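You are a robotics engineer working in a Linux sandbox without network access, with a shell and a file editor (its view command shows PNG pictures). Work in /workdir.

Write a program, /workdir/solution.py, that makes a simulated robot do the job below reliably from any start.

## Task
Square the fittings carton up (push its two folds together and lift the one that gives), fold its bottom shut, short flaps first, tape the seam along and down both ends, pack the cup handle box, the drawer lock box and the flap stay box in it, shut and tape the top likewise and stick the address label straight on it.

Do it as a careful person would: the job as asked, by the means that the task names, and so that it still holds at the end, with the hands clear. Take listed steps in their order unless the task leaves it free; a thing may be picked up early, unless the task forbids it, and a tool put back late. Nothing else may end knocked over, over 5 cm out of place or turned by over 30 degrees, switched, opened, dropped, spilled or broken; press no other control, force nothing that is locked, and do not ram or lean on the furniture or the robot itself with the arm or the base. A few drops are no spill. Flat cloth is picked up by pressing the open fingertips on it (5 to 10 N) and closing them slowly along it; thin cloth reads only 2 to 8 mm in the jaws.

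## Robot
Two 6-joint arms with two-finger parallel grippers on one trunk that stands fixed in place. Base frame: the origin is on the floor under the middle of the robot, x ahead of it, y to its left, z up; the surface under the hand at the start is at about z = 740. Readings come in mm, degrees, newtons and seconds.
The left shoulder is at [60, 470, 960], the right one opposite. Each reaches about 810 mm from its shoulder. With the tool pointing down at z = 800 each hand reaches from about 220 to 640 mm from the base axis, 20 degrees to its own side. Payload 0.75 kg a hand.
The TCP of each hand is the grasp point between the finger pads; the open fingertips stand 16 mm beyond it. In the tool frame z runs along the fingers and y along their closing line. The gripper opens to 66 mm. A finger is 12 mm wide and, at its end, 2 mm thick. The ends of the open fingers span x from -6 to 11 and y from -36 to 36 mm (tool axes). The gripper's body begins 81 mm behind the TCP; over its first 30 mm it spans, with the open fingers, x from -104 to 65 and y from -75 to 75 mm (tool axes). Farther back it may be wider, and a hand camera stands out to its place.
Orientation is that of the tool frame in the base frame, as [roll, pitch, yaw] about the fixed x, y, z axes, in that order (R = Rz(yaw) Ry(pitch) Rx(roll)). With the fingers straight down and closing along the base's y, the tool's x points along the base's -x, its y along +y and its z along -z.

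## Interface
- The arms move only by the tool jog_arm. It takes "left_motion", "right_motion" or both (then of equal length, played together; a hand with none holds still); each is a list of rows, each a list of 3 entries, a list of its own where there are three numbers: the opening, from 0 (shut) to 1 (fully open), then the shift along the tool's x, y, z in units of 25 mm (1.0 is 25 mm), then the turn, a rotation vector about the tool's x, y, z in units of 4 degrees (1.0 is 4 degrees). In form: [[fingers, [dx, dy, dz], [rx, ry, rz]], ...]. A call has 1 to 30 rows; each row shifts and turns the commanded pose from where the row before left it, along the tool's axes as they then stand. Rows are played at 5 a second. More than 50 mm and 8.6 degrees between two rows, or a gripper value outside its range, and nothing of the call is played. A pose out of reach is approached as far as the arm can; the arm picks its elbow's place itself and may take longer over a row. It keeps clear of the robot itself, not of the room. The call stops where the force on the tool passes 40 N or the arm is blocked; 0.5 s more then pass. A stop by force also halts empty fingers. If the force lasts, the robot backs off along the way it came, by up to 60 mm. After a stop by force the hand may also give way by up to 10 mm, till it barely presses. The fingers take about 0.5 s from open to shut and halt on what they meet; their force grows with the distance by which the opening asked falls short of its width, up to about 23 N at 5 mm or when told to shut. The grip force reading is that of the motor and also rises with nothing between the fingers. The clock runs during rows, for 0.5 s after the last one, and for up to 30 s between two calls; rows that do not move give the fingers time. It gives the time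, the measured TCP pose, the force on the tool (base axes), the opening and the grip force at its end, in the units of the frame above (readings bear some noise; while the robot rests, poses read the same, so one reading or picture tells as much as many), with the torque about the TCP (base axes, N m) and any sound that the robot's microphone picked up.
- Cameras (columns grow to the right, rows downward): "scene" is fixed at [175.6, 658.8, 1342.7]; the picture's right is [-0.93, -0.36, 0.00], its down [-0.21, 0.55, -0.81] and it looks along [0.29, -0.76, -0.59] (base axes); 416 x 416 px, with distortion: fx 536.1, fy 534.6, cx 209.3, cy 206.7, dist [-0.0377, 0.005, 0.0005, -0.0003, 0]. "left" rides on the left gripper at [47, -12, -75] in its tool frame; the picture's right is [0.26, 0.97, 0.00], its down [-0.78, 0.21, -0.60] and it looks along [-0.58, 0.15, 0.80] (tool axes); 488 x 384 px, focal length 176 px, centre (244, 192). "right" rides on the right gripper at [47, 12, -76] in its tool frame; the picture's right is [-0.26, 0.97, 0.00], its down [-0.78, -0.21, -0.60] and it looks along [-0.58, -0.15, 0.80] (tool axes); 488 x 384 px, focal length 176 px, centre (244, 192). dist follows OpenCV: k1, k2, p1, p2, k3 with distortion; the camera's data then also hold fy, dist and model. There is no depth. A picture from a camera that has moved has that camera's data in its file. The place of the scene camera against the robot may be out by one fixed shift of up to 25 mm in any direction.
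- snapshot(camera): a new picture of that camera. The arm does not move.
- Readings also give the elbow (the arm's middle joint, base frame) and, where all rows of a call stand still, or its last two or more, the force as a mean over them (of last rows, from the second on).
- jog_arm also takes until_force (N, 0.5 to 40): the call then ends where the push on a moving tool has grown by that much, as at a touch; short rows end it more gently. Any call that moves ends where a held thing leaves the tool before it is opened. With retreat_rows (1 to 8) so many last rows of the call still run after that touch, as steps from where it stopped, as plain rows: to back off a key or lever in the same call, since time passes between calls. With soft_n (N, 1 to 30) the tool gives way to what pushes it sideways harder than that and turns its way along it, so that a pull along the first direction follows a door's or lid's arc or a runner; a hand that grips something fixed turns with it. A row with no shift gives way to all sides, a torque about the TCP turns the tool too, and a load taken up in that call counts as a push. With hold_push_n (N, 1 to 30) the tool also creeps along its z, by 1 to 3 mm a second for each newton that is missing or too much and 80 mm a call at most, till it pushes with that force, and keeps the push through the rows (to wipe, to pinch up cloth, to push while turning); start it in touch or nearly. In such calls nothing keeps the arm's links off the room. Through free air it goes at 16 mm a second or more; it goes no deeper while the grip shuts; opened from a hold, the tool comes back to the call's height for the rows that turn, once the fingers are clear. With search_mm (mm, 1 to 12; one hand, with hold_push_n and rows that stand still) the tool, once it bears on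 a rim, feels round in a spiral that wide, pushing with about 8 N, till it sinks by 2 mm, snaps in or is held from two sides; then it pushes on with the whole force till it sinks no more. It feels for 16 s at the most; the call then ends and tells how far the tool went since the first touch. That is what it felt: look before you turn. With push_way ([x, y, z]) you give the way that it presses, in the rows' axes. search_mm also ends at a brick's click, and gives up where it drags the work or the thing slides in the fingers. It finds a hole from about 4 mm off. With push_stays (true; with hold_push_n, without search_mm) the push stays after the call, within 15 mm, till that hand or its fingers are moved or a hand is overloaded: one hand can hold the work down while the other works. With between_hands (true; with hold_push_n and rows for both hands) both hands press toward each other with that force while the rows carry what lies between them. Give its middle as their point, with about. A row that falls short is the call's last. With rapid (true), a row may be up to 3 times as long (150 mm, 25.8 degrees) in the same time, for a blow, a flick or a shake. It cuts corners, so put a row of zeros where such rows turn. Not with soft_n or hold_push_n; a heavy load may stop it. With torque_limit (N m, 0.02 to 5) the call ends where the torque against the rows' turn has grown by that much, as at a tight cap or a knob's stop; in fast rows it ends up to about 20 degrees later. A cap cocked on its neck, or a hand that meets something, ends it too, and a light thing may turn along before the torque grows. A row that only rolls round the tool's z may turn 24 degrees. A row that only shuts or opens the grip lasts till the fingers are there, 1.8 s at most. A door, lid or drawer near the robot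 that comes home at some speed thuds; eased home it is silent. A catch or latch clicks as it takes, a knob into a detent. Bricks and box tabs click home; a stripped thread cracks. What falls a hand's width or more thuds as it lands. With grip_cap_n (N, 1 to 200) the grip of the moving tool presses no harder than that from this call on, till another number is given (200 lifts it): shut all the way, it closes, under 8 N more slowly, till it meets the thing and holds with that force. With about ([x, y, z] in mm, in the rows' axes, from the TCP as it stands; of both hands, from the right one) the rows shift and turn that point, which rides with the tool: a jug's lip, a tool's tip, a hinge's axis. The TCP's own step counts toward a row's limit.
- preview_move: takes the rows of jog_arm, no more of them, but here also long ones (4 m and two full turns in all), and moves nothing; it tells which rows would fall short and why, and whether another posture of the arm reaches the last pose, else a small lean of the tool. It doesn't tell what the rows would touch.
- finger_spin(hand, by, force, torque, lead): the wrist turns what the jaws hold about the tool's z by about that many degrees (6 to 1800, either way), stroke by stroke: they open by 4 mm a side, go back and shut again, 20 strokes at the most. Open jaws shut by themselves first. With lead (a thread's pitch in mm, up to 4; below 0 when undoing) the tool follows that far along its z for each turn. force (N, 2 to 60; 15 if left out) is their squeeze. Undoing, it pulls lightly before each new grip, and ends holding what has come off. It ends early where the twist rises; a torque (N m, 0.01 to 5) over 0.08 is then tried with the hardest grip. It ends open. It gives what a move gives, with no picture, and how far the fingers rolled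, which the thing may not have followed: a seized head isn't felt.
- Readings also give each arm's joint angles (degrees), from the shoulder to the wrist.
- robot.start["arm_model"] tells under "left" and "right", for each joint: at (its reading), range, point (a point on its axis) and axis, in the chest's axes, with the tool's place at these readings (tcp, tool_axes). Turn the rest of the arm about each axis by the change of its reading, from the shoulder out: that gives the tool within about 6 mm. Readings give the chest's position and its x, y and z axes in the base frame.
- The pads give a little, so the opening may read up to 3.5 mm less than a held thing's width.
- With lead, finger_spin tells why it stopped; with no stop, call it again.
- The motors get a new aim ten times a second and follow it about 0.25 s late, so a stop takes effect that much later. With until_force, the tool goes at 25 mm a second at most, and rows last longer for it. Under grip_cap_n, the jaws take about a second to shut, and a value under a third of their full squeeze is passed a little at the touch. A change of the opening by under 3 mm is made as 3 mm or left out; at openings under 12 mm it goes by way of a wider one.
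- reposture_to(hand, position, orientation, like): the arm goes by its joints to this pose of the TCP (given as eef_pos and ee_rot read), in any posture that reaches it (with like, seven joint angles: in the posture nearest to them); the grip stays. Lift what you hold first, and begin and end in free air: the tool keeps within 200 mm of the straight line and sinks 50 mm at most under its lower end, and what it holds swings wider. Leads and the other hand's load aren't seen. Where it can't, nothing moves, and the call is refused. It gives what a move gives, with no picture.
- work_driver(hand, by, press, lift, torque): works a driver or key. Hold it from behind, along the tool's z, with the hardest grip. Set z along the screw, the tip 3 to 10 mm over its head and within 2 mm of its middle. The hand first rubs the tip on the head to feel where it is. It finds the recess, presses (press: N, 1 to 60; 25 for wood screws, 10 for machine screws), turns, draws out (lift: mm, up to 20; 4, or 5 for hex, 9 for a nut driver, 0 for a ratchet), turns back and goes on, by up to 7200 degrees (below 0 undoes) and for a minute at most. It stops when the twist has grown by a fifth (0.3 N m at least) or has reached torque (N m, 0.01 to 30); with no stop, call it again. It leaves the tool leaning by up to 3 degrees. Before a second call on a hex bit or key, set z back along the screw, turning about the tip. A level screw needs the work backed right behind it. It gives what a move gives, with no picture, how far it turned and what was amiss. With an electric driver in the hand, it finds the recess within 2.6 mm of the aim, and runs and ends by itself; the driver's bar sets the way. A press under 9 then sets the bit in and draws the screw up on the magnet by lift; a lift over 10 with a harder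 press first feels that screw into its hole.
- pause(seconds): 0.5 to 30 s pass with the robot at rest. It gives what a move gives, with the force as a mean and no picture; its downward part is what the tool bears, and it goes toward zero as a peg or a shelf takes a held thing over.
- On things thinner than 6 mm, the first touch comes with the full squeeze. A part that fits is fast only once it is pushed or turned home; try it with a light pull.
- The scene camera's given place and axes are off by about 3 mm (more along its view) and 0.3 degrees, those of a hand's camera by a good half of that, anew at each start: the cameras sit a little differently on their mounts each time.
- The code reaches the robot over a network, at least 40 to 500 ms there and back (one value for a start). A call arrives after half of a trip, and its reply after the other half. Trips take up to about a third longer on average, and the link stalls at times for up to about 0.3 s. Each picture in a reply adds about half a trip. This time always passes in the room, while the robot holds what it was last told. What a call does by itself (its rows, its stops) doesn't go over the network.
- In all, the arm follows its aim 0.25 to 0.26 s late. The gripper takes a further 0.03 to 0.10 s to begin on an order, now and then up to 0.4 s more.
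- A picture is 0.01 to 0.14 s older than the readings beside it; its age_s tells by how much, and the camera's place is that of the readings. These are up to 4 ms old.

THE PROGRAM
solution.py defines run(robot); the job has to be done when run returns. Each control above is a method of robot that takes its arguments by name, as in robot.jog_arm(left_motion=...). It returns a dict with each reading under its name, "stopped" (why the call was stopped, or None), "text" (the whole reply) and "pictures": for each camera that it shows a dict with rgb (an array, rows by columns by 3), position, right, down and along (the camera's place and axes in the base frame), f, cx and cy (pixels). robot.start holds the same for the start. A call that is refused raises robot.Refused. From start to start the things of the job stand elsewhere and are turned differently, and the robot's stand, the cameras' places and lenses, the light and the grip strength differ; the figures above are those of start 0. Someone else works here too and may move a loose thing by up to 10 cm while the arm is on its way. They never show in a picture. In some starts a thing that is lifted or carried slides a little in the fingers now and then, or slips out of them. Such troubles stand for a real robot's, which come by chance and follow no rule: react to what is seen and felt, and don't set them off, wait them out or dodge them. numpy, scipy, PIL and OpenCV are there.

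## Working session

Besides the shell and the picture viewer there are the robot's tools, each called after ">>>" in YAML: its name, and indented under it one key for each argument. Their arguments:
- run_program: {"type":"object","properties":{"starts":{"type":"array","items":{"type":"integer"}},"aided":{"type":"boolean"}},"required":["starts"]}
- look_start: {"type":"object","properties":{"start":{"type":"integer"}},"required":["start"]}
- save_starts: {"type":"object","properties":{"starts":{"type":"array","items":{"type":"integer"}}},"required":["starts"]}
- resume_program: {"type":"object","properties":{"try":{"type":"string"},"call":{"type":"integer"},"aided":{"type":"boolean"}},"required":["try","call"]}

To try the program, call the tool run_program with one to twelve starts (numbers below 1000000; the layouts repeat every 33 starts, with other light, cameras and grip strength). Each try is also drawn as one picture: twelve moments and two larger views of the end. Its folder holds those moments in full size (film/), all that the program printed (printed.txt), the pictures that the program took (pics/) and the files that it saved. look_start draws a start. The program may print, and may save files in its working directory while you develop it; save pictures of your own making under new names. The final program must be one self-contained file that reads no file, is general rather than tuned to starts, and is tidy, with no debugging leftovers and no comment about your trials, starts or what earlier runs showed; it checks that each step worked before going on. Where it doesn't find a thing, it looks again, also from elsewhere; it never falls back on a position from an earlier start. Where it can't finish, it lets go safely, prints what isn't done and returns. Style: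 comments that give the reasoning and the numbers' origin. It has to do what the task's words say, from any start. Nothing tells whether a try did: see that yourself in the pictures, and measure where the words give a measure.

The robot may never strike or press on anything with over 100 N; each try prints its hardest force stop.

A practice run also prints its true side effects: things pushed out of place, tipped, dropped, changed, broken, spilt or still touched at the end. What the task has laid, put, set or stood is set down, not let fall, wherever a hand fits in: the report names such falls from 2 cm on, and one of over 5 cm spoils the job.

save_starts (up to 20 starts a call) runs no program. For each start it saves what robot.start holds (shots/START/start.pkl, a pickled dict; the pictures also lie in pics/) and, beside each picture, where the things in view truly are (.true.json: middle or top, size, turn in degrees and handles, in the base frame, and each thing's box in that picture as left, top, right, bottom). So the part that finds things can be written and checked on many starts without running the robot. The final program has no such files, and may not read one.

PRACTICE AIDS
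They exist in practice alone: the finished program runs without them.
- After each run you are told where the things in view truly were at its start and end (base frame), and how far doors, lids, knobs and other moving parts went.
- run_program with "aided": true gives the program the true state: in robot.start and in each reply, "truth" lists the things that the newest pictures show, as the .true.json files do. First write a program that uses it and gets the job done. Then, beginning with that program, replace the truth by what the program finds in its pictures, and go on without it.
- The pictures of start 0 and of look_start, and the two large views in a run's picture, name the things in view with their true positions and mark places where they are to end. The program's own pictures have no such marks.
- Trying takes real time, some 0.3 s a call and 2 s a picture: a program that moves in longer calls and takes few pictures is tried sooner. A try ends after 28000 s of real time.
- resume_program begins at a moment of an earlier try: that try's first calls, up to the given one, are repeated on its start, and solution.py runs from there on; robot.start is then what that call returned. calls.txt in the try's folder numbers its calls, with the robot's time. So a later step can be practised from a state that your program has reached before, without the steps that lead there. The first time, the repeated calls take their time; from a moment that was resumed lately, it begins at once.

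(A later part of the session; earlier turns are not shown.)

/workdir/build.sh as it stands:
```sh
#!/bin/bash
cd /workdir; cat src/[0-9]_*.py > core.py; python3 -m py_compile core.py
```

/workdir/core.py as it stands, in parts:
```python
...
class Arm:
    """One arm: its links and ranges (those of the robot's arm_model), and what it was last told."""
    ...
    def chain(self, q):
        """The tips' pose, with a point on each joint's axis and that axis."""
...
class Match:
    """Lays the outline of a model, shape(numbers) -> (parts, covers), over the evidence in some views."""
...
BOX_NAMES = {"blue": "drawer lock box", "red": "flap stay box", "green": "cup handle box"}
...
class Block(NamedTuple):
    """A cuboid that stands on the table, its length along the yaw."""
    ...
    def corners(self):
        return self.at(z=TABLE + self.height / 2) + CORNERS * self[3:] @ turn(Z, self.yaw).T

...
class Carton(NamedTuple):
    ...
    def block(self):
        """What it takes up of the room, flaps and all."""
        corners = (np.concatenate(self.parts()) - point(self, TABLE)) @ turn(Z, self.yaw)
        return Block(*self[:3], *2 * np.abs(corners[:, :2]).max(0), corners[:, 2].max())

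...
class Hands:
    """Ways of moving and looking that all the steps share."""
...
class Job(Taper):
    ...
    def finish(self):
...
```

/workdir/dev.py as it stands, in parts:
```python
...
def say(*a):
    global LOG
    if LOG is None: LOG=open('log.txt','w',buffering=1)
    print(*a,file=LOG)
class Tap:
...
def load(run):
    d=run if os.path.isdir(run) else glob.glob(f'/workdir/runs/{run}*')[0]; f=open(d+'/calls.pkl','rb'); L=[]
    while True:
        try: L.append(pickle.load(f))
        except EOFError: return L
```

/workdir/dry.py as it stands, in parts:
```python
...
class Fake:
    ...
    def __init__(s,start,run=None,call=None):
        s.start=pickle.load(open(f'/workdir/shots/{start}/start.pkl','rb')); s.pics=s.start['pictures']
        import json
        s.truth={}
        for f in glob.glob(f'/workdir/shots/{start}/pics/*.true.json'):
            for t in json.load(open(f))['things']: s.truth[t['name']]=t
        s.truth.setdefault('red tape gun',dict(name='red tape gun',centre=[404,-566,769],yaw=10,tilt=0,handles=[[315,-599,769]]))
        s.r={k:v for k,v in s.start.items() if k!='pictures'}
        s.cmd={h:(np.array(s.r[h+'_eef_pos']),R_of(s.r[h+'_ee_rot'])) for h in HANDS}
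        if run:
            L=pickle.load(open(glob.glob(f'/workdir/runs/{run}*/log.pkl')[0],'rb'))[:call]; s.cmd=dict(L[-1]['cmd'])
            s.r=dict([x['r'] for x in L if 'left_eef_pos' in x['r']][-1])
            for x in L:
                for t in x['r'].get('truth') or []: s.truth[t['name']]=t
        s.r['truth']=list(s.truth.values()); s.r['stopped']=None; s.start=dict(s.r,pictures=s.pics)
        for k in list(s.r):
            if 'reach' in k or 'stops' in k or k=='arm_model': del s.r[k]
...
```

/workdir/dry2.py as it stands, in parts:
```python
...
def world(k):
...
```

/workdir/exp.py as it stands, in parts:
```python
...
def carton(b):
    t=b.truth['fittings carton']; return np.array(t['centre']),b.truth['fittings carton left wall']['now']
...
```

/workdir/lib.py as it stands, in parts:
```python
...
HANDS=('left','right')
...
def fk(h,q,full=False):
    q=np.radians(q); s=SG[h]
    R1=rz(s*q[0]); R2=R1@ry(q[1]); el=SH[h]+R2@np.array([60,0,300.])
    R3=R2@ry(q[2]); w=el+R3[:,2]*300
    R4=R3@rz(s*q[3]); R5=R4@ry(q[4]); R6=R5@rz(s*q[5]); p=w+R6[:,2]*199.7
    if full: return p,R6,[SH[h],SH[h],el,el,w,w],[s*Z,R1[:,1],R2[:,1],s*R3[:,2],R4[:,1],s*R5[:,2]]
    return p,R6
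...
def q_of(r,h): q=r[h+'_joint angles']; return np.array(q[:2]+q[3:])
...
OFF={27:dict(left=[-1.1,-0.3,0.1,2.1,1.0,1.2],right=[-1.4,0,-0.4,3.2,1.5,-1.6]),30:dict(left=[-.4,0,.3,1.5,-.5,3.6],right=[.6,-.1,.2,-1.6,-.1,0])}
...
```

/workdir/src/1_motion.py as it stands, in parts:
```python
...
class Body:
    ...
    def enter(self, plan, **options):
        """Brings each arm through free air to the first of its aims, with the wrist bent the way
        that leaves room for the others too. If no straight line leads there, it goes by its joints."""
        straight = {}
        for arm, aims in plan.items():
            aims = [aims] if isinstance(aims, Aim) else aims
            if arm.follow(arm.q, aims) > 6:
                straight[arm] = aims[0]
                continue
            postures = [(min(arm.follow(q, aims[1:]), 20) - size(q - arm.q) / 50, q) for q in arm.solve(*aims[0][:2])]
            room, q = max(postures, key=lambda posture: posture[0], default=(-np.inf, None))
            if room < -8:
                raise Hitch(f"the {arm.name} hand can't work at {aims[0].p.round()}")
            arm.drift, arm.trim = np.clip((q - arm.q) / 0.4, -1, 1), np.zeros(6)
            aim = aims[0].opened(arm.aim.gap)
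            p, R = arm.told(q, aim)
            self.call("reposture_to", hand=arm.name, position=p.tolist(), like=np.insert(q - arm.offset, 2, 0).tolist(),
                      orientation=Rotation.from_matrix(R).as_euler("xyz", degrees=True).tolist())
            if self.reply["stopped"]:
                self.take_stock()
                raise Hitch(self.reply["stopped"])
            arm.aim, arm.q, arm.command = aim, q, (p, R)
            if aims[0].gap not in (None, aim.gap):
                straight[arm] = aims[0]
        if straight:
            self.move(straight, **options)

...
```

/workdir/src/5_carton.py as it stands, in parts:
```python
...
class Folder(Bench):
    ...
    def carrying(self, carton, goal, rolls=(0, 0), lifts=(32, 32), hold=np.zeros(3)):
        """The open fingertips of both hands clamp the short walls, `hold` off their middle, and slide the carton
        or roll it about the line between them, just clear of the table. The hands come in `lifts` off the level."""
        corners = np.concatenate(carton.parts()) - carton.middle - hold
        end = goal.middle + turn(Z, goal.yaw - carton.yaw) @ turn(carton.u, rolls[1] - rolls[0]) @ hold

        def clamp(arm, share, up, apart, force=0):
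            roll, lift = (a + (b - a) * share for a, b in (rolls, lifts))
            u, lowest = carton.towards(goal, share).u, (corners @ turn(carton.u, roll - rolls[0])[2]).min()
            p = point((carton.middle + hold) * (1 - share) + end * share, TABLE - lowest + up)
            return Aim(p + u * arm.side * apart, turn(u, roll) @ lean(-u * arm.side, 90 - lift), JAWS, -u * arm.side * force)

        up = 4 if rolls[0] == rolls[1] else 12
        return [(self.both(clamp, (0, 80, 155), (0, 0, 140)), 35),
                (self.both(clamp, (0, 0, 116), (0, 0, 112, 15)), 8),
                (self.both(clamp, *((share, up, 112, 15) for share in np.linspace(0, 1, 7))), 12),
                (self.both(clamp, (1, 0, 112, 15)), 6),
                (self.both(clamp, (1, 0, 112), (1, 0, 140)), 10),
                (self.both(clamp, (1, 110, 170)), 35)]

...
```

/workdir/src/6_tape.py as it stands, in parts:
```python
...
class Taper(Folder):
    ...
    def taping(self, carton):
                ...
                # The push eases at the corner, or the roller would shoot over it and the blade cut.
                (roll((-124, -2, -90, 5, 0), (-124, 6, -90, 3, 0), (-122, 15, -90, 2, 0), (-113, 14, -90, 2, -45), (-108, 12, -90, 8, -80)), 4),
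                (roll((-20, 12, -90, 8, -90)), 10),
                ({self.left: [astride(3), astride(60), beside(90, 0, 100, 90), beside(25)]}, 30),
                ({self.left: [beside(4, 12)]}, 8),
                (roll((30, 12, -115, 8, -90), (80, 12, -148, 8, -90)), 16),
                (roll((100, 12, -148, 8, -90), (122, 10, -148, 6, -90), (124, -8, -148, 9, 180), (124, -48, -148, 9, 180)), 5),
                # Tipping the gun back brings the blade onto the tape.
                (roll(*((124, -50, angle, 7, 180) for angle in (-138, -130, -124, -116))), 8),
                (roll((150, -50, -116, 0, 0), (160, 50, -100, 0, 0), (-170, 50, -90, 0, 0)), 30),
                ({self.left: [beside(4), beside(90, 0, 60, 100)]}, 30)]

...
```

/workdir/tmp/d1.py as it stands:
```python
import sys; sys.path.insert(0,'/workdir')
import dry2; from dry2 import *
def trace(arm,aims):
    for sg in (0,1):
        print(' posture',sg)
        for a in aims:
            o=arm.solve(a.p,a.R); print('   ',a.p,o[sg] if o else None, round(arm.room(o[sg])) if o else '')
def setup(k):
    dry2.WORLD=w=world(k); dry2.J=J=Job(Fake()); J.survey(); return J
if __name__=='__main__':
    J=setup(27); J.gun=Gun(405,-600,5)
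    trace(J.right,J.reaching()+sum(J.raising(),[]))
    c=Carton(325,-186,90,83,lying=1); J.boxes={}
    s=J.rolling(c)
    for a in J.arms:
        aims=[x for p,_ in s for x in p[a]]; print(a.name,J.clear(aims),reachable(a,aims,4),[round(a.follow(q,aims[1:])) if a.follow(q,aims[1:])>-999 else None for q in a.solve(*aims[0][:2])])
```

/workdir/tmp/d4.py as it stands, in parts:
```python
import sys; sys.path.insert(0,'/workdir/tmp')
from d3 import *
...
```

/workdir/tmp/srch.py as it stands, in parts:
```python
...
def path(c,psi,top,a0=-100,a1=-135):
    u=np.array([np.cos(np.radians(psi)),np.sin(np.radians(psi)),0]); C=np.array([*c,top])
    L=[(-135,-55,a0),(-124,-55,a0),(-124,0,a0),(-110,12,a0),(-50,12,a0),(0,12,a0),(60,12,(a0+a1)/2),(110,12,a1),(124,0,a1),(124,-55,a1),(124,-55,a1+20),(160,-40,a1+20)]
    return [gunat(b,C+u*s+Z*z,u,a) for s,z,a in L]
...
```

```bash
cd /workdir && sed -i 's/-148, /-145, /g; s/(124, -48, -145/(124, -47, -145/; s/for angle in (-138, -130, -124, -116)/for angle in (-136, -130, -124, -116)/' src/6_tape.py && sed -i 's/if arm.follow(arm.q, aims) > 6:/if arm.follow(arm.q, aims) > 3:/' src/1_motion.py && sed -i 's/(0, 80, 155), (0, 0, 140))/(0, 80, 150), (0, 0, 135))/' src/5_carton.py && ./build.sh; python3 dry2.py -v 27 | tail -22; (python3 dry2.py $(seq 0 16) > tmp/a.txt 2>&1 & python3 dry2.py $(seq 17 32) > tmp/b.txt 2>&1; wait; cat tmp/a.txt tmp/b.txt | cut -c1-150)
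```

```text
   roll [ 320. -165.   90.   90.    0.    0.    0.    1.    1.] t409
   pack [ 320. -165.   90.   90.    0.    0.    0.    0.    1.] t433
      repost left [  55.   20.   76. -153.  -52.  135.] -> [ 29. -13. 113.  -0.  80.  29.]
   pack [305.   0.  90.  90.   0.   0.   0.   0.   1.] t457
   park blue [305.   0.  90.  90.   0.   0.   0.   0.   1.] t461
   take blue 0 28 [305.   0.  90.  90.   0.   0.   0.   0.   1.] t464
   pack [305.   0.  90.  90.   0.   0.   0.   0.   1.] t496
   park red [305.   0.  90.  90.   0.   0.   0.   0.   1.] t500
   take red 0 28 [305.   0.  90.  90.   0.   0.   0.   0.   1.] t503
   pack [305.   0.  90.  90.   0.   0.   0.   0.   1.] t534
   park green [305.   0.  90.  90.   0.   0.   0.   0.   1.] t538
   take green 180 10 [305.   0.  90.  90.   0.   0.   0.   0.   1.] t541
   fold_short_flaps [305.   0.  90.  90.   0.   0.   0.   0.   1.] t572
   fold_long_flaps [305.   0.  90.  90.  88.   0.   0.   0.   1.] t597
   fold_long_flaps [ 355. -115.  135.   90.   88.    0.    0.    0.    1.] t622
   tape [ 355. -115.  135.   90.   88.   47.   47.    0.    1.] t650
      repost right [-23.  22.  74.   0.  84. -44.] -> [-31.  19. 104.  22.  47. 114.]
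      repost right [-31.  19. 104.  22.  47. 114.] -> [  20.   33.   69.   36.   96. -117.]
   label [ 355. -115.  135.   90.   88.   90.   90.    0.    1.] t761
   put_gun_back [ 355. -115.  135.   90.   88.   90.   90.    0.    1.] t827
27 ok {'t': 858, 'calls': 313, 'pics': 110, 'rep': 6} cpu 5
   !! roll: left hits plate  @[256. -16. 893.]
Traceback (most recent call last):
  File "/workdir/dry2.py", line 104, in <module>
    try: J.prepare(); J.finish()
                      ~~~~~~~~^^
  File "/workdir/core.py", line 1534, in finish
    raise Hitch("too many steps have gone wrong")
core.Hitch: too many steps have gone wrong
0 ok {'t': 971, 'calls': 355, 'pics': 124, 'rep': 8} cpu 7
   !! tape: right joint jump @[-28.  14. 126.  57.  22.  94.] [-31.  17. 131.  91.  23.  57.]
   !! roll: left hits plate  @[256. -16. 893.]
   !! pack: left room @-1 q[  30.   41.   63.   -5.   77. -176.] [529. 221. 864.]
   !! pack: left joint jump @[  30.   41.   63.   -5.   77. -176.] [ 31.  38.  66. 174. -76.  -2.]
   !! label: left joint jump @[ 76.  16. 106. -55.  27.  75.] [ 78.  18. 114. -86.  26. 108.]
   !! label: left hits plate free @[249.  -9. 872.]
   !! label: left hits plate  @[249.  -9. 872.]
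tape: the right hand can't work at [ 504. -583.  861.]
1 FAILED {'t': 307, 'calls': 123, 'pics': 54, 'rep': 0} cpu 3
park: the flap stay box can't be got at
2 FAILED {'t': 24, 'calls': 7, 'pics': 15, 'rep': 0} cpu 0
3 CRASH {'t': 1673, 'calls': 701, 'pics': 203, 'rep': 0} cpu 21
4 ok {'t': 925, 'calls': 340, 'pics': 118, 'rep': 7} cpu 7
   !! tape: right joint jump @[-26.  14. 127.  58.  22.  93.] [-29.  17. 132.  92.  23.  55.]
   !! roll: left hits plate  @[256. -16. 893.]
park: the flap stay box can't be got at
5 FAILED {'t': 47, 'calls': 18, 'pics': 18, 'rep': 0} cpu 1
tape: the right hand can't work at [ 504. -583.  861.]
6 FAILED {'t': 258, 'calls': 101, 'pics': 48, 'rep': 0} cpu 2
label: the right hand can't work at [ 461. -221.  872.]
7 FAILED {'t': 841, 'calls': 312, 'pics': 108, 'rep': 6} cpu 7
   !! roll: left hits plate  @[256. -16. 893.]
   !! take: left hits carton free @[395. 202. 791.]
8 ok {'t': 881, 'calls': 322, 'pics': 114, 'rep': 6} cpu 6
   !! tape: right joint jump @[-28.  15. 125.  56.  21.  97.] [-31.  17. 131.  93.  22.  57.]
   !! roll: left hits plate  @[256. -16. 893.]
tape: the right hand can't work at [ 495. -700.  861.]
9 FAILED {'t': 351, 'calls': 140, 'pics': 58, 'rep': 0} cpu 3
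park: the flap stay box is still in the way
10 FAILED {'t': 89, 'calls': 36, 'pics': 21, 'rep': 0} cpu 3
tape: the right hand can't work at [ 504. -583.  861.]
11 FAILED {'t': 308, 'calls': 123, 'pics': 54, 'rep': 0} cpu 2
12 ok {'t': 910, 'calls': 334, 'pics': 117, 'rep': 7} cpu 4
   !! roll: left hits plate  @[256. -16. 893.]
   !! label: left joint jump @[ 38.  30.  97. -49.  14. -31.] [ 38.  36.  96. -98.  11.  17.]
13 ok {'t': 865, 'calls': 314, 'pics': 110, 'rep': 7} cpu 6
   !! tape: right joint jump @[-28.  15. 125.  56.  21.  97.] [-31.  17. 131.  93.  22.  57.]
   !! roll: left hits plate  @[266. -16. 893.]
14 ok {'t': 929, 'calls': 344, 'pics': 120, 'rep': 6} cpu 5
   !! tape: right joint jump @[-30.  15. 124.  56.  24.  92.] [-33.  18. 130.  86.  25.  58.]
   !! roll: left hits plate  @[256. -16. 893.]
park: the drawer lock box can't be got at
15 FAILED {'t': 53, 'calls': 18, 'pics': 18, 'rep': 0} cpu 0
park: the flap stay box can't be got at
16 FAILED {'t': 76, 'calls': 29, 'pics': 21, 'rep': 0} cpu 1
square: there is no room to work on the carton
17 FAILED {'t': 84, 'calls': 31, 'pics': 22, 'rep': 0} cpu 2
18 ok {'t': 980, 'calls': 365, 'pics': 126, 'rep': 6} cpu 9
   !! tape: right joint jump @[-28.  15. 125.  56.  21.  97.] [-31.  17. 131.  93.  22.  57.]
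   !! roll: left hits plate  @[256. -16. 893.]
   !! label: left joint jump @[ 76.  16. 106. -55.  27.  75.] [ 78.  18. 114. -86.  26. 108.]
   !! label: left hits plate free @[249.  -9. 872.]
   !! label: left hits plate  @[249.  -9. 872.]
park: the flap stay box is still in the way
19 FAILED {'t': 106, 'calls': 47, 'pics': 24, 'rep': 0} cpu 3
square: there is no room to work on the carton
20 FAILED {'t': 82, 'calls': 31, 'pics': 22, 'rep': 0} cpu 2
tape: the right hand can't work at [ 504. -583.  861.]
21 FAILED {'t': 341, 'calls': 137, 'pics': 55, 'rep': 1} cpu 3
square: there is no room to work on the carton
22 FAILED {'t': 57, 'calls': 20, 'pics': 19, 'rep': 0} cpu 2
park: the flap stay box can't be got at
23 FAILED {'t': 73, 'calls': 29, 'pics': 21, 'rep': 1} cpu 1
square: the carton is out of reach
24 FAILED {'t': 82, 'calls': 31, 'pics': 22, 'rep': 0} cpu 1
25 ok {'t': 888, 'calls': 323, 'pics': 114, 'rep': 7} cpu 8
   !! square: left room @-0 q[  32.   22.   67.   -0.   91. -175.] [ 454.  220. 1008.]
   !! square: left joint jump @[  32.   22.   67.   -0.   91. -175.] [ 32.  20.  70. 180. -90.  -2.]
   !! tape: right joint jump @[-28.  14. 126.  57.  22.  94.] [-31.  17. 131.  91.  23.  57.]
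   !! roll: left hits plate  @[266. -16. 893.]
   !! take: left hits carton free @[378. 200. 810.]
park: the drawer lock box can't be got at
26 FAILED {'t': 52, 'calls': 18, 'pics': 18, 'rep': 0} cpu 1
27 ok {'t': 858, 'calls': 313, 'pics': 110, 'rep': 6} cpu 6
   !! roll: left hits plate  @[256. -16. 893.]
28 ok {'t': 912, 'calls': 334, 'pics': 116, 'rep': 6} cpu 7
   !! tape: right joint jump @[-28.  15. 125.  56.  21.  97.] [-31.  17. 131.  93.  22.  57.]
   !! roll: left hits plate  @[256. -16. 893.]
tape: the right hand can't work at [ 495. -700.  861.]
29 FAILED {'t': 308, 'calls': 123, 'pics': 54, 'rep': 0} cpu 3
30 ok {'t': 884, 'calls': 323, 'pics': 114, 'rep': 7} cpu 6
   !! tape: right joint jump @[-28.  14. 126.  57.  22.  94.] [-31.  17. 131.  91.  23.  57.]
   !! roll: left hits plate  @[256. -16. 893.]
   !! take: left hits carton free @[364. 220. 791.]
tape: the right hand can't work at [ 504. -583.  861.]
31 FAILED {'t': 335, 'calls': 135, 'pics': 57, 'rep': 2} cpu 2
32 ok {'t': 896, 'calls': 331, 'pics': 118, 'rep': 6} cpu 4
   !! roll: left hits plate  @[256. -16. 893.]
   !! label: left joint jump @[ 76.  16. 106. -55.  27.  75.] [ 78.  18. 114. -86.  26. 108.]
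   !! label: left hits plate free @[249.  -9. 872.]
   !! label: left hits plate  @[249.  -9. 872.]
```

```bash
cd /workdir && cat >> dev.py <<'E'

# ---- job harness
def tstate():
    o=[]
    for n,t in sorted(TAP.fresh.items()):
        if 'now' in t: o.append(n.replace('fittings carton ','').replace(' flap','').replace(' bottom','B').replace(' top','T').replace(' wall','W')+'=%g'%round(t['now']))
    t=TAP.fresh.get('fittings carton inside')
    return (f"in{np.round(t['top']).astype(int)} {t['yaw']:.0f} " if t else '')+' '.join(x for x in o if not x.endswith(('=0','=-0')))
def logged(name,extra=None):
    f=getattr(core,name)
    def g(*a,**k):
        try: r=f(*a,**k)
        except core.Hitch as e: say('  ',name,'FAILED',e); raise
        say('  ',name,np.round(np.array(r,float),1),extra(a,r) if extra else ''); return r
    setattr(core,name,g)
def tr(n):
    t=TAP.truth.get(n); return f"true {t['handles'][0] if 'handles' in t else t['centre']} {t['yaw']} {t.get('tilt')}" if t else ''
AGREE=[]
_ag=core.Match.agreement
def ag(s,n): r=_ag(s,n); AGREE.append(r); return r
core.Match.agreement=ag
last=lambda:'agree %.2f '%AGREE[-1]
logged('find_carton',lambda a,r:last()+tstate()); logged('find_box',lambda a,r:last()+a[1]+' '+tr(core.BOX_NAMES[a[1]])); logged('find_gun',lambda a,r:last()+tr('red tape gun'))
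logged('find_feeder',lambda a,r:last()+tr('label feeder')); logged('find_table'); logged('calibrate'); logged('still_there',lambda a,r:last())
for n in ('find_label','tape_seen','held_gun','held_label'):
    if hasattr(core,n): logged(n,lambda a,r,n=n:(last() if AGREE else '')+tr('address label' if 'label' in n else 'red tape gun'))
def checkpoint(job,tag):
    b=job.body; r=b.robot; b.robot=None; reply=b.reply; b.reply={k:v for k,v in reply.items() if k!='pictures'}; views=job.__dict__.pop('views',None)
    os.makedirs('cp',exist_ok=True); pickle.dump(job,open(f'cp/{TAP.n}.pkl','wb')); b.robot=r; job.views=views
    say(f'== CP {TAP.n} {tag} t{reply["clock"]:.0f}')
_next=core.Job.next_step
def next_step(s):
    checkpoint(s,''); r=_next(s); say('== STEP',r and r.__name__)
    if r and (r.__name__ in STOP or TAP.n>LIMIT): raise SystemExit
    return r
next_step.__name__='next_step'; core.Job.next_step=next_step
_wd=core.Hands.withdraw; HITCHES=[]
def withdraw(s):
    say('== HITCH',repr(sys.exc_info()[1])); HITCHES.append(1)
    if len(HITCHES)>MAXH: raise SystemExit
    _wd(s)
core.Hands.withdraw=withdraw
STOP=(); LIMIT=10**6; MAXH=3
def run(robot,resume=None,stop=(),maxh=3,limit=10**6,then=None):
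    global STOP,MAXH,LIMIT; STOP,MAXH,LIMIT=stop,maxh,limit
    try:
        if resume:
            job=pickle.load(open(glob.glob(f'/workdir/runs/{resume[0]}*/cp/{resume[1]}.pkl')[0],'rb')); job.body.robot=Tap(robot,resume[1])
            then(job) if then else job.finish()
        else: core.run(Tap(robot))
    except SystemExit: say('== stopped')
    except Exception: say(traceback.format_exc()); raise
E
cat > solution.py <<'E'
import sys; sys.path.insert(0,'/workdir')
import dev
def run(robot): dev.run(robot,maxh=1)
E
cat > lg.sh <<'E'
#!/bin/bash
# lg.sh [run] : condensed log
d=$(ls -d /workdir/runs/${1:-[0-9]}* | sort | tail -1); cat $d/log.txt | sed 's/  */ /g; s/\[ /[/g; s/\. / /g; s/\.\]/]/g' | cut -c1-190
E
python3 -c "import dev"
```

```text
(no output)
```

>>> run_program:
  starts: [30]
  aided: true

```text
start 30: the program ran to its end; ended at 126 s after 81 calls; force stops 2, the hardest at 46 N; side effects: fittings carton back is still touched; fittings carton left is still touched; picture: runs/059_start30/film.png
truly, at the start (base frame, mm): fittings carton middle [380.0, -155.0, 742.0], turned -90.0 degrees; cup handle box middle [278.0, 141.0, 761.0], turned -115.0 degrees; fittings carton inside top [335.0, -155.0, 818.0], turned -90.0 degrees; drawer lock box middle [369.0, 248.0, 760.0], turned -100.0 degrees; flap stay box middle [473.0, 21.0, 757.0], turned 179.0 degrees; address label middle [505.0, 140.0, 815.0], turned -90.0 degrees; fittings carton left bottom flap middle [295.0, -120.0, 748.0], turned to 0.0 degrees (shut 90.0, open 0.0); fittings carton left wall middle [380.0, -120.0, 748.0], turned to 2.0 degrees (shut 90.0, open 0.0); fittings carton front bottom flap middle [291.0, -155.0, 742.0], turned to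 0.0 degrees (shut 90.0, open 0.0); fittings carton left top flap middle [465.0, -120.0, 748.0], turned to 0.0 degrees (shut 90.0, open 0.0); fittings carton front top flap middle [469.0, -155.0, 742.0], turned to 0.0 degrees (shut 90.0, open 0.0); fittings carton back bottom flap middle [291.0, -305.0, 751.0], turned to 0.0 degrees (shut 90.0, open 0.0); fittings carton back wall middle [380.0, -305.0, 751.0], turned to 178.0 degrees (shut 90.0, open 0.0); label feeder middle [531.0, 140.0, 777.0], turned -90.0 degrees; fittings carton right bottom flap middle [295.0, -340.0, 744.0], turned to -0.0 degrees (shut 90.0, open 0.0); fittings carton right wall middle [380.0, -340.0, 744.0], turned to 2.0 degrees (shut 90.0, open 0.0)
truly, at the end (base frame, mm): fittings carton inside top [337.0, -155.0, 819.0], turned -92.0 degrees; drawer lock box middle [369.0, 248.0, 760.0], turned -100.0 degrees; flap stay box middle [481.0, 278.0, 757.0], turned 180.0 degrees; address label middle [505.0, 140.0, 815.0], turned -90.0 degrees; fittings carton left wall middle [383.0, -121.0, 749.0], turned to 2.0 degrees (shut 90.0, open 0.0); fittings carton right wall middle [376.0, -341.0, 744.0], turned to 2.0 degrees (shut 90.0, open 0.0); fittings carton back wall middle [377.0, -306.0, 751.0], turned to 178.0 degrees (shut 90.0, open 0.0); fittings carton left bottom flap middle [298.0, -118.0, 749.0], turned to 0.0 degrees (shut 90.0, open 0.0); fittings carton right bottom flap middle [291.0, -338.0, 744.0], turned to 0.1 degrees (shut 90.0, open 0.0); fittings carton right top flap middle [461.0, -343.0, 744.0], turned to 0.1 degrees (shut 90.0, open 0.0); fittings carton front bottom flap middle [293.0, -153.0, 742.0], turned to 0.1 degrees (shut 90.0, open 0.0); fittings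 carton left top flap middle [468.0, -123.0, 749.0], turned to 0.0 degrees (shut 90.0, open 0.0); fittings carton back bottom flap middle [289.0, -303.0, 751.0], turned to 0.0 degrees (shut 90.0, open 0.0); fittings carton back top flap middle [466.0, -308.0, 751.0], turned to 0.0 degrees (shut 90.0, open 0.0); fittings carton front top flap middle [471.0, -158.0, 742.0], turned to 0.1 degrees (shut 90.0, open 0.0); red tape gun middle [404.0, -566.0, 769.0], turned 10.0 degrees
truly, parts that move: fittings carton left bottom flap turns from 90 (shut) to 0 (open) degrees: 0 at the start, 0 to 0 on the way, 0 at the end; fittings carton left wall turns from 90 (shut) to 0 (open) degrees: 2 at the start, 2 to 2 on the way, 2 at the end; fittings carton front bottom flap turns from 90 (shut) to 0 (open) degrees: 0 at the start, 0 to 0.1 on the way, 0.1 at the end; fittings carton left top flap turns from 90 (shut) to 0 (open) degrees: 0 at the start, 0 to 0 on the way, 0 at the end; fittings carton front top flap turns from 90 (shut) to 0 (open) degrees: 0 at the start, 0 to 0.1 on the way, 0.1 at the end; fittings carton back bottom flap turns from 90 (shut) to 0 (open) degrees: 0 at the start, 0 to 0 on the way, 0 at the end; fittings carton back wall turns from 90 (shut) to 0 (open) degrees: 178 at the start, 178 to 178 on the way, 178 at the end; fittings carton right bottom flap turns from 90 (shut) to 0 (open) degrees: -0 at the start, -0 to 0.1 on the way, 0.1 at the end
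square: stopped in row 6 (right hand): the force on the tool passed its limit at 41 N (the readings are from after the stop); the commanded pose is now the measured one
square: stopped in row 6 (right hand): the force on the tool passed its limit at 46 N (the readings are from after the stop); the commanded pose is now the measured one
```

```bash
cd /workdir && ./lg.sh
```

```text
#3 t2 l [300 230 980] e[2 -1 0] F[3 -1 0] o66 | r [300 -300 980] e[-1 -1 -2] F[2 2 0] o66
#6 t6 l [400 330 970] e[0 -2 -1] F[-2 0 0] o66 | r [420 -470 970] e[-1 2 -2] F[-2 1 -1] o66
#9 t8 l [450 150 940] e[-1 -2 1] F[-3 1 0] o66 | r [470 -300 950] e[0 -1 0] F[-4 0 -1] o66
#12 t11 l [350 30 950] e[-2 -1 1] F[-1 3 0] o66 | r [340 -240 950] e[1 0 1] F[1 2 0] o66
#15 t14 l [300 120 1000] e[2 -2 1] F[0 0 -1] o66 | r [300 -400 1000] e[0 1 0] F[0 0 -1] o66
#18 t16 l [430 200 1010] e[0 1 1] F[-4 2 -2] o66 | r [430 -480 1010] e[-1 0 0] F[-3 0 0] o66
 calibrate 281.0 
 find_table [210 415] 
 find_feeder [531.4 139.4 0 118 120 75 ] agree 0.82 true [531.0, 140.0, 777.0] -90.0 0
 find_box [370.7 247.1 79.6 85 52 40 ] agree 0.95 blue true [369.0, 248.0, 760.0] -100.0 0
 find_box [474.6 20.1 179.3 90 45 35 ] agree 0.89 red true [473.0, 21.0, 757.0] 179.0 0
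 find_box [279.3 139.3 64.6 100 55 42 ] agree 0.97 green true [278.0, 141.0, 761.0] -115.0 0
 find_gun [319.2 -598.7 10.5 1 ] agree 0.95 true [315.0, -599.0, 769.0] 10.0 0
 find_carton [382 -230.3 90 0.8 0 0 0 1 0 ] agree 0.99 in[335 -155 818] -90 backW=178 leftW=2 rightW=2
#21 t34 l [272 150 931] e[0 1 4] F[2 -3 0] o66
 find_box [280.2 139.4 65.6 100 55 42 ] agree 0.93 green true [278.0, 141.0, 761.0] -115.0 0
#23 t39 l [280 139 881] e[0 0 2] F[-2 2 0] o66
#24 t40 l [280 139 831] e[-1 0 2] F[1 0 2] o66
 find_box [279 139.8 65 100 55 42 ] agree 0.98 green true [278.0, 141.0, 761.0] -115.0 0
#26 t42 l [279 140 793] e[1 0 1] F[0 1 1] o66
#27 t42 l [279 140 793] e[1 0 1] F[0 0 1] o66
#28 t44 l [279 140 761] e[0 1 0] F[1 0 1] o66
#29 t46 l [279 140 761] e[0 2 0] F[0 0 7] o55
#30 t48 l [275 230 773] e[-2 2 1] F[1 0 -1] o55
#31 t50 l [275 230 761] e[-1 1 0] F[0 -1 4] o55
#32 t51 l [275 230 761] e[-2 2 -1] F[0 1 1] o66
#33 t53 l [275 230 851] e[-1 3 0] F[1 0 -2] o66
 find_box [274.7 229.5 90.1 100 55 42 ] agree 0.98 green true [273.0, 231.0, 761.0] -90.0 0
#35 t58 l [466 30 931] e[1 0 -3] F[-4 5 -1] o66
 find_box [474.7 19.2 -0.9 90 45 35 ] agree 0.93 red true [473.0, 21.0, 757.0] 179.0 0
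#37 t61 l [455 19 874] e[-2 1 -6] F[-1 2 0] o66
#38 t62 l [455 19 824] e[-1 0 -5] F[1 0 1] o66
 find_box [474.3 20 -0.5 90 45 35 ] agree 0.97 red true [473.0, 21.0, 757.0] 179.0 0
#40 t64 l [454 20 786] e[0 1 1] F[0 -1 2] o66
#41 t65 l [454 20 786] e[0 1 1] F[0 0 1] o66
#42 t66 l [454 20 754] e[-1 1 0] F[1 1 1] o66
#43 t68 l [454 20 754] e[-1 1 0] F[-1 0 4] o44
#44 t72 l [465 275 766] e[-4 2 1] F[0 0 0] o44
#45 t74 l [465 275 754] e[-5 2 1] F[-1 0 0] o44
#46 t75 l [465 275 754] e[-3 1 1] F[0 0 1] o65
#47 t77 l [465 275 844] e[-3 0 2] F[0 0 -2] o65
 find_box [482 276.7 -0.3 90 45 35 ] agree 0.97 red true [481.0, 278.0, 757.0] 180.0 0
#49 t79 l [465 275 1010] e[-2 3 0] F[0 0 -3] o65
#50 t80 r [430 -483 1010] e[1 0 -2] F[0 0 -2] o66
#51 t82 l [310 330 1000] e[-3 0 0] F[3 -1 1] o65 | r [310 -450 1000] e[-1 -1 -2] F[3 0 1] o66
== CP 51 t82
#52 t86 l [382 -111 914] e[0 3 -1] F[-3 4 0] o65 | r [382 -350 914] e[-2 1 2] F[-3 0 0] o66
 find_carton [380.8 -233.3 90.1 1.2 0 0 0 1 0 ] agree 1.00 in[335 -155 818] -90 backW=178 leftW=2 rightW=2
== STEP square
#55 t89 l [381 -133 837] e[1 1 0] F[-3 4 0] o0 | r [381 -333 837] e[-1 2 1] F[-2 -1 0] o0
#56 t90 l [381 -133 837] e[1 1 0] F[-3 5 0] o0 | r [381 -333 837] e[-1 2 1] F[-2 -1 1] o0
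#57 t91 l [381 -133 837] e[1 1 0] F[-3 5 0] o0 | r [381 -333 837] e[-1 2 1] F[-2 -1 1] o0
 still_there 1.0 agree 0.99 
#60 t92 l [381 -133 837] e[1 1 0] F[-2 2 1] o0 | r [381 -333 837] e[0 1 1] F[-2 -1 0] o0
#61 t94 l [381 -133 772] e[1 1 -1] F[1 1 0] o0 | r [381 -333 772] e[1 1 1] F[1 0 2] o0
 STOP stopped in row 6 (right hand): the force on the tool passed its limit at 41 N (the readings are from after the
#62 t96 l [381 -134 755] e[0 0 0] F[0 -1 1] o0 | r [378 -334 753] e[0 0 0] F[0 1 2] o0
== HITCH Hitch('stopped in row 6 (right hand): the force on the tool passed its limit at 41 N (the readings are from after the stop); the commanded pose is now the measured one')
#63 t97 l [381 -134 755] e[5 3 0] F[3 -3 1] o25
#64 t99 l [369 -112 813] e[-2 -1 5] F[3 -5 -2] o25
#65 t101 l [369 -112 1010] e[-4 -1 6] F[-3 5 -2] o25
#66 t104 l [310 330 1000] e[-3 -1 -2] F[1 -1 0] o66
#67 t106 r [378 -334 753] e[-2 -2 -1] F[1 1 4] o25
#68 t108 r [369 -344 816] e[-3 -3 -4] F[3 1 -2] o25
#69 t110 r [369 -344 1010] e[0 -5 -7] F[0 0 -2] o25
#70 t112 r [310 -450 1000] e[-2 -3 -3] F[2 1 1] o66
== CP 70 t112
#71 t116 l [325 -70 914] e[-1 3 6] F[-2 3 0] o66 | r [325 -310 914] e[-3 -4 -4] F[-2 0 1] o66
 find_carton [380.3 -232.4 88.4 1.1 0 0 0 1 0 ] agree 1.00 in[337 -154 818] -92 backW=178 leftW=2 rightW=2
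== STEP square
#74 t120 l [382 -132 837] e[0 0 7] F[-3 6 1] o0 | r [379 -332 837] e[0 -3 -2] F[-3 -2 1] o0
#75 t120 l [382 -132 837] e[0 0 7] F[-3 5 0] o0 | r [379 -332 837] e[0 -3 -2] F[-3 -1 1] o0
#76 t122 l [382 -132 837] e[0 0 7] F[-3 5 0] o0 | r [379 -332 837] e[1 -2 -2] F[-2 0 1] o0
 still_there 1.0 agree 0.99 
#79 t123 l [382 -132 837] e[-1 0 0] F[-4 5 1] o0 | r [379 -332 837] e[-1 -1 -2] F[-1 0 -1] o0
#80 t124 l [382 -132 772] e[0 -1 -2] F[0 0 2] o0 | r [379 -332 772] e[-3 -1 0] F[1 -1 1] o0
 STOP stopped in row 6 (right hand): the force on the tool passed its limit at 46 N (the readings are from after the
#81 t126 l [381 -132 754] e[0 0 0] F[0 0 2] o0 | r [377 -334 754] e[0 0 0] F[-1 0 6] o0
== HITCH Hitch('stopped in row 6 (right hand): the force on the tool passed its limit at 46 N (the readings are from after the stop); the commanded pose is now the measured one')
== stopped
```

```bash
cd /workdir && cat > tmp/d5.py <<'E'
import sys; sys.path.insert(0,'/workdir')
import dev; from core import *
L=dev.load('059')
for n,name,k,r in L:
    if n in(61,62):
        print(n,r['right_eef_pos'],r['right_joint angles'],r['right_wrist_force'],r['stopped'])
        if n==62:
            print([np.round(np.array(x[1])*25,1).tolist() for x in k['right_motion']]); print(r['text'][:900])
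            a=Arm('right'); q=np.delete(r['right_joint angles'],2); p,R,pts,ax=a.chain(q); J=np.cross(ax,p-pts)/1000
            print('compliance mm/N',(J.T*np.radians(a.GIVE))@J*1000)
E
python3 tmp/d5.py; grep -n "STOP\|28\." runs/02[4-6]*/log.txt | cut -c1-220 | head -12
```

```text
61 [380.1, -335.6, 790.6] [18.2, 15.1, 0.0, 131.8, 22.8, 21.1, -48.7] [0.8, 0.3, 1.7] None
62 [376.9, -338.0, 769.8] [17.9, 18.5, 0.0, 132.9, 29.1, 17.0, -55.9] [-0.4, 0.6, 1.7] stopped in row 6 (right hand): the force on the tool passed its limit at 41 N (the readings are from after the stop); the commanded pose is now the measured one
[[4.3, 0.1, 6.7], [2.5, 0.5, 5.9], [2.5, 0.4, 5.9], [2.5, 0.4, 5.9], [2.3, 0.4, 5.8], [0.0, 0.0, 0.0]]
clock: 95.5
left_eef_pos: [375.2, -127.6, 770.3]
left_ee_rot: [176.3, 29.9, 111.8]
left_wrist_force: [0.3, -0.8, 0.8]
left_torque: [-0.05, -0.05, 0.0]
left_opening: 0.0
left_gripper_force: 22.5
left_joint angles: [62.5, 62.5, 0.0, 47.5, -1.4, 39.9, -3.9]
left_elbow: [196.1, 210.1, 1045.8]
right_eef_pos: [376.9, -338.0, 769.8]
right_ee_rot: [179.3, 15.9, -133.4]
right_wrist_force: [-0.4, 0.6, 1.7]
right_torque: [0.01, -0.05, -0.01]
right_opening: 0.0
right_gripper_force: 0.1
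right_joint angles: [17.9, 18.5, 0.0, 132.9, 29.1, 17.0, -55.9]
right_elbow: [204.9, -423.1, 1226.0]
left joints allow a turn about the tool's z of: [170.0, -180.0]
right joints allow a turn about the tool's z of: [230.0, -120.0]
chest position: [-0.0, -0.1, 960.1]
chest axes: [[1.0, 0.0, 0.0], [0.0, 1.0, 0.0], [0.0, 0.0, 1.0]]
stops so far: 1, the hardest at 41 N
stopped in row 6 (right hand): the force on the tool p
compliance mm/N [[ 1.6 -0.1  0.8]
 [-0.1  1.2  0.2]
 [ 0.8  0.2  0.7]]
runs/024_start27/log.txt:10:#69 t=181.9 l [350. -70. 897.] err [-2.5 -3.3 10. ] a0.9 F [ 3. -8.  2.] o 0.0 | r [ 344. -228.  897.] err [0.3 4.2 3.5] a0.7 F [0. 2. 4.] o 0.0
runs/025_start27/log.txt:17:   truth: carton [ 415. -187.  866.] yaw 28.0 tilt 90; backB=-0.2; backT=0.1; backW=113.9; frontB=-0.6; frontT=0.1; leftB=1.6; leftT=-0; leftW=66.1; rightB=1.2; rightT=-0; rightW=66.1
runs/026_start27/log.txt:3:#3 t=8.3 r [ 359. -480.  753.] err [-0.2  2.9  4.4] a0.7 F [-9. -1. 28.] o 0.0
runs/026_start27/log.txt:4:  STOP stopped in row 3 (right hand): the force on the tool passed its limit at 44 N (the readings are from after the stop); the commanded pose is now the measured one
runs/026_start27/log.txt:6:  STOP stopped in row 4 (right hand): the force on the tool passed its limit at 51 N (the readings are from after the stop); the commanded pose is now the measured one
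runs/026_start27/log.txt:8:  STOP stopped in row 5 (right hand): the force on the tool passed its limit at 49 N (the readings are from after the stop); the commanded pose is now the measured one
runs/026_start27/log.txt:10:  STOP stopped in row 5 (right hand): the force on the tool passed its limit at 49 N (the readings are from after the stop); the commanded pose is now the measured one
runs/026_start27/log.txt:12:  STOP stopped in row 5 (right hand): the force on the tool passed its limit at 51 N (the readings are from after the stop); the commanded pose is now the measured one
runs/026_start27/log.txt:14:  STOP stopped in row 6 (right hand): the force on the tool passed its limit at 59 N (the readings are from after the stop); the commanded pose is now the measured one
runs/026_start27/log.txt:16:  STOP stopped in row 6 (right hand): the force on the tool passed its limit at 51 N (the readings are from after the stop); the commanded pose is now the measured one
runs/026_start27/log.txt:18:  STOP stopped in row 5 (right hand): the force on the tool passed its limit at 50 N (the readings are from after the stop); the commanded pose is now the measured one
runs/026_start27/log.txt:20:  STOP stopped in row 6 (right hand): the force on the tool passed its limit at 48 N (the readings are from after the stop); the commanded pose is now the measured one
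```

```bash
cd /workdir && cat runs/020_*/solution.py | tail -12; cut -c1-200 runs/020_*/log.txt | sed 's/  */ /g' | head -12; python3 - <<'E'
import pickle,glob,numpy as np,sys
sys.path.insert(0,'/workdir')
from lib import *
for run in ('020','045'):
    L=pickle.load(open(glob.glob(f'/workdir/runs/{run}*/log.pkl')[0],'rb'))
    for i,e in enumerate(L):
        r=e['r']
        if 'left_eef_pos' not in r or not (run=='020' and 18<=i<=23 or run=='045' and 122<=i<=140): continue
        o=[]
        for h in HANDS:
            q=q_of(r,h); p,R=fk(h,q+np.array(OFF[27][h])); a=e['aim'][h]
            o.append(f"{h[0]} tips{(a[0]+a[1][:,2]*16).round()} e{(p-a[0]).round(1)} F{np.round(r[h+'_wrist_force'])}")
        print(run,i+1,' | '.join(o).replace('  ',' '))
E
```

```text
    b.snap('scene')
    overbend(b,380,A)
    b.snap('scene')
    c,th=carton(b); c=c+Z*75
    both=lambda L,**k: b.move(**{h:[clamp_pose(h,*a) for a in L] for h in HANDS},**k)
    both([(c+Z*120,0,30,160)]); both([(c,0,15,135)],v=15); both([(c,0,15,102)],v=5,hold=2); b.show()
    both([(c+Z*90,0,15,102)],v=12); b.show()
    S=np.array([340,-150,867.])
    both([(S+Z*40,a,15,102) for a in range(0,91,15)],v=12,w=4); b.show()
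    both([(S,90,15,102)],v=6); b.show()
    both([(S,90,15,145)],v=8); b.show(); b.snap('scene')
    both([(S+Z*100,60,15,170),(S+Z*200,0,50,170)]); b.snap('scene'); b.show()
#23 t=57.2 r [ 380. -257. 904.] err [ 2. -4.1 1.7] a0.7 F [-3. -5. 3.] o 65.9
 truth: carton [ 384. -167. 742.] yaw -90.0 tilt 0; backB=0; backT=0; backW=79.8; frontB=0.1; frontT=0; leftB=0; leftT=0; leftW=100.3; pe gun [ 404. -566. 769.] yaw 10.0 tilt 0
#24 t=61.7 r [ 380. -421. 877.] err [-0.2 2.1 1.1] a0.6 F [ 0. 0. -2.] o 65.9
 truth: carton [ 386. -163. 742.] yaw -91.0 tilt 0; backB=0; backT=0; backW=140.4; frontB=0.1; frontT=0.1; leftB=0; leftT=0; leftW=39.6; pe gun [ 404. -566. 769.] yaw 10.0 tilt 0
#27 t=65.4 r [ 380. -345. 856.] err [0.5 0.5 1.2] a0.5 F [ 0. -0. 1.] o 65.9
 truth: carton [ 386. -163. 742.] yaw -90.0 tilt 0; backB=0; backT=0; backW=143.1; frontB=0.1; frontT=0.1; leftB=0; leftT=0; leftW=36.9; rightB=-0; pe gun [ 404. -566. 769.] yaw 10.0 tilt 0
#28 t=70.4 r [ 380. -230. 909.] err [-0.4 -0.3 1.6] a0.2 F [-3. -1. 0.] o 65.9
 truth: carton [ 386. -164. 742.] yaw -90.0 tilt 0; backB=0; backT=0; backW=143.6; frontB=0.1; frontT=0.1; leftB=0; leftT=0; leftW=36.4; rightB=-0
#29 t=72.7 l [380. 109. 897.] err [-0.6 0. 0.6] a0.5 F [ 2. -2. -2.] o 65.5
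 truth: carton [ 386. -164. 742.] yaw -90.0 tilt 0; backB=0; backT=0; backW=143.6; frontB=0.1; frontT=0.1; leftB=0; leftT=0; leftW=36.4; rightB=-0
#30 t=77.9 r [ 380. -122. 864.] err [ 0.9 -0.6 1.6] a0.5 F [-2. -1. 0.] o 65.9
 truth: carton [ 386. -164. 742.] yaw -90.0 tilt 0; backB=0; backT=0; backW=143.6; frontB=0.1; frontT=0.1; leftB=0; leftT=0; leftW=36.4; rightB=-0
020 19 l tips[380. -33. 866.] e[0.4 0.4 1.2] F[-4. 4. 1.] | r tips[ 380. -432. 865.] e[-0.  2.7 0.3] F[-2. 1. -1.]
020 20 l tips[380. -31. 746.] e[-1. -0.8 1.6] F[-2. 2. 2.] | r tips[ 380. -432. 745.] e[2. 3.3 2. ] F[-5. -1. 7.]
020 21 l tips[380. -53. 746.] e[4.7 4.5 1.8] F[-6. 12. 8.] | r tips[ 380. -407. 745.] e[ 5.1 -12.4  1.6] F[ 1. -10.  4.]
020 22 l tips[380. -53. 746.] e[4.8 3.3 1.2] F[-1. 5. 2.] | r tips[ 380. -270. 892.] e[ 3. -3. 3.] F[-1. -3. -1.]
020 23 l tips[380. -53. 746.] e[4.9 3.2 1.3] F[-2. 6. 2.] | r tips[ 380. -247. 892.] e[ 2.9 -4.2 2.2] F[-3. -5. 3.]
020 24 l tips[380. -53. 746.] e[4.1 0.6 1.8] F[-1. 2. 2.] | r tips[ 380. -411. 865.] e[0.5 1.9 1. ] F[ 0. 0. -2.]
045 123 l tips[294. -58. 924.] e[-0.5 -1.4 -0.4] F[-4. 6. 24.] | r tips[ 501. -252. 1060.] e[ -2.4  0.3 -11.2] F[-3. 0. -5.]
045 124 l tips[294. -58. 924.] e[-0.6 -1.5 -0.7] F[-4. 5. 25.] | r tips[ 477. -227. 1057.] e[ 1.1 -0.4 -1.6] F[ 4. 1. -5.]
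045 125 l tips[294. -58. 924.] e[-0.6 -1.5 -0.7] F[-3. 5. 26.] | r tips[ 469. -219. 1057.] e[-4.1 6.6 -2.6] F[ 6. -1. -4.]
045 126 l tips[294. -58. 924.] e[-0.6 -1.5 0.3] F[-3. 4. 26.] | r tips[ 469. -219. 1107.] e[-6.8 9.4 -3.8] F[ 6. -2. -5.]
045 127 l tips[294. -58. 924.] e[-0.7 -1.7 0. ] F[-2. 1. 22.] | r tips[ 458. -207. 1127.] e[-0.8 -0.2 -3.6] F[4. 2. 4.]
045 128 l tips[294. -58. 924.] e[-0.7 -1.7 0. ] F[-2. 3. 23.] | r tips[ 398. -143. 1127.] e[ 1.2 -3. -3.6] F[4. 2. 6.]
045 129 l tips[373. -67. 946.] e[-0.4 -2.2 -0.4] F[-4. 4. -0.] | r tips[ 398. -143. 1127.] e[ 1. -3.2 -3.3] F[3. 1. 5.]
045 130 l tips[373. -67. 924.] e[ 1.7 -2.5 0.2] F[ 1. -1. 17.] | r tips[ 398. -143. 1127.] e[ 0.3 -2.7 -4.1] F[2. 2. 4.]
045 131 l tips[373. -67. 924.] e[ 1.7 -2.9 0.3] F[ 1. -2. 19.] | r tips[ 204.  66. 1058.] e[ 0.5  1.8 -11.3] F[ 1. -4. 0.]
045 132 l tips[373. -67. 924.] e[ 1.4 -2.8 1. ] F[ 1. -2. 18.] | r tips[174. 98. 988.] e[ 8.8 -1.9 -9.8] F[-4. 5. -3.]
045 133 l tips[373. -67. 924.] e[ 1.4 -2.8 1. ] F[-1. -1. 19.] | r tips[ 194.  76. 1017.] e[ 10.  -3. -10.6] F[-4. 9. -6.]
045 134 l tips[373. -67. 924.] e[ 1.4 -2.8 1. ] F[-0. -1. 18.] | r tips[ 209.  60. 1033.] e[ 4.1 -0.9 -6.4] F[-3. 9. -2.]
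045 135 l tips[373. -67. 924.] e[ 1.4 -2.8 1. ] F[-0. -1. 19.] | r tips[ 222.  46. 1042.] e[-0.1 -0.5 -3.2] F[-4. 9. 0.]
045 136 l tips[373. -67. 924.] e[ 1.2 -2.5 0.3] F[ 0. 0. 19.] | r tips[ 239.  27. 1052.] e[-5.3 1.7 1.5] F[-5. 10. 2.]
045 137 l tips[373. -67. 924.] e[ 1.5 -2.6 0.3] F[-0. 0. 17.] | r tips[ 501. -253. 1165.] e[-2. -0.8 1.8] F[-3. -1. -7.]
045 139 l tips[ 373.  -7. 1004.] e[ 2.3 -0. -1.4] F[ 5. -4. -1.] | r tips[ 501. -253. 1165.] e[-1.9 -0.5 2.6] F[-2. -1. -6.]
045 140 l tips[ 373.  -7. 1004.] e[ 1.3 0.6 -0.8] F[ 3. -2. -0.] | r tips[ 414. -523. 976.] e[3.1 3. 1.8] F[-3. -1. -5.]
045 141 l tips[ 373.  -7. 1004.] e[1.2 0.7 0.2] F[ 3. -2. -1.] | r tips[ 502. -602. 955.] e[4. 1.6 1.4] F[-5. 0. -6.]
```

```bash
cd /workdir && cat > tmp/draw.py <<'E'
import sys; sys.path.insert(0,'/workdir/tmp')
from d1 import *
import cv2
def draw(w,k,boxes=None):
    im=np.full((420,330,3),255,np.uint8); P=lambda p:np.int32([[ (520-q[1])*0.42, (800-q[0])*0.6] for q in p])
    im=np.full((330,430,3),255,np.uint8); P=lambda p:np.int32([[ (520-q[1])*0.5, (800-q[0])*0.5] for q in p])
    def B(b,col): cv2.fillConvexPoly(im,cv2.convexHull(P(b.corners())),col)
    cv2.polylines(im,[P([(800,w.edge[1]),(w.edge[0],w.edge[1]),(w.edge[0],-400)])],False,(0,0,0))
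    B(w.carton.block(),(120,170,210)); B(w.feeder,(60,60,60))
    for c,b in (boxes or w.boxes).items(): B(b,dict(red=(0,0,255),green=(0,160,0),blue=(255,0,0))[c])
    cv2.polylines(im,[cv2.convexHull(P(Block(*w.feeder.at(-70)[:2],w.feeder.yaw,28,76,76).corners()))],True,(150,0,150))
    cv2.circle(im,tuple(P([(160,0)])[0]),3,(0,0,0)); cv2.putText(im,str(k),(5,20),0,0.7,(0,0,0),2); return im
ims=[draw(world(int(k)),k) for k in sys.argv[1:]]
while len(ims)%4: ims.append(ims[0]*0)
cv2.imwrite('/workdir/tmp/m.png',np.vstack([np.hstack(ims[i:i+4]) for i in range(0,len(ims),4)]))
E
python3 tmp/draw.py 2 5 10 15 16 19 23 26 17 20 22 7
```

```text
(no output)
```

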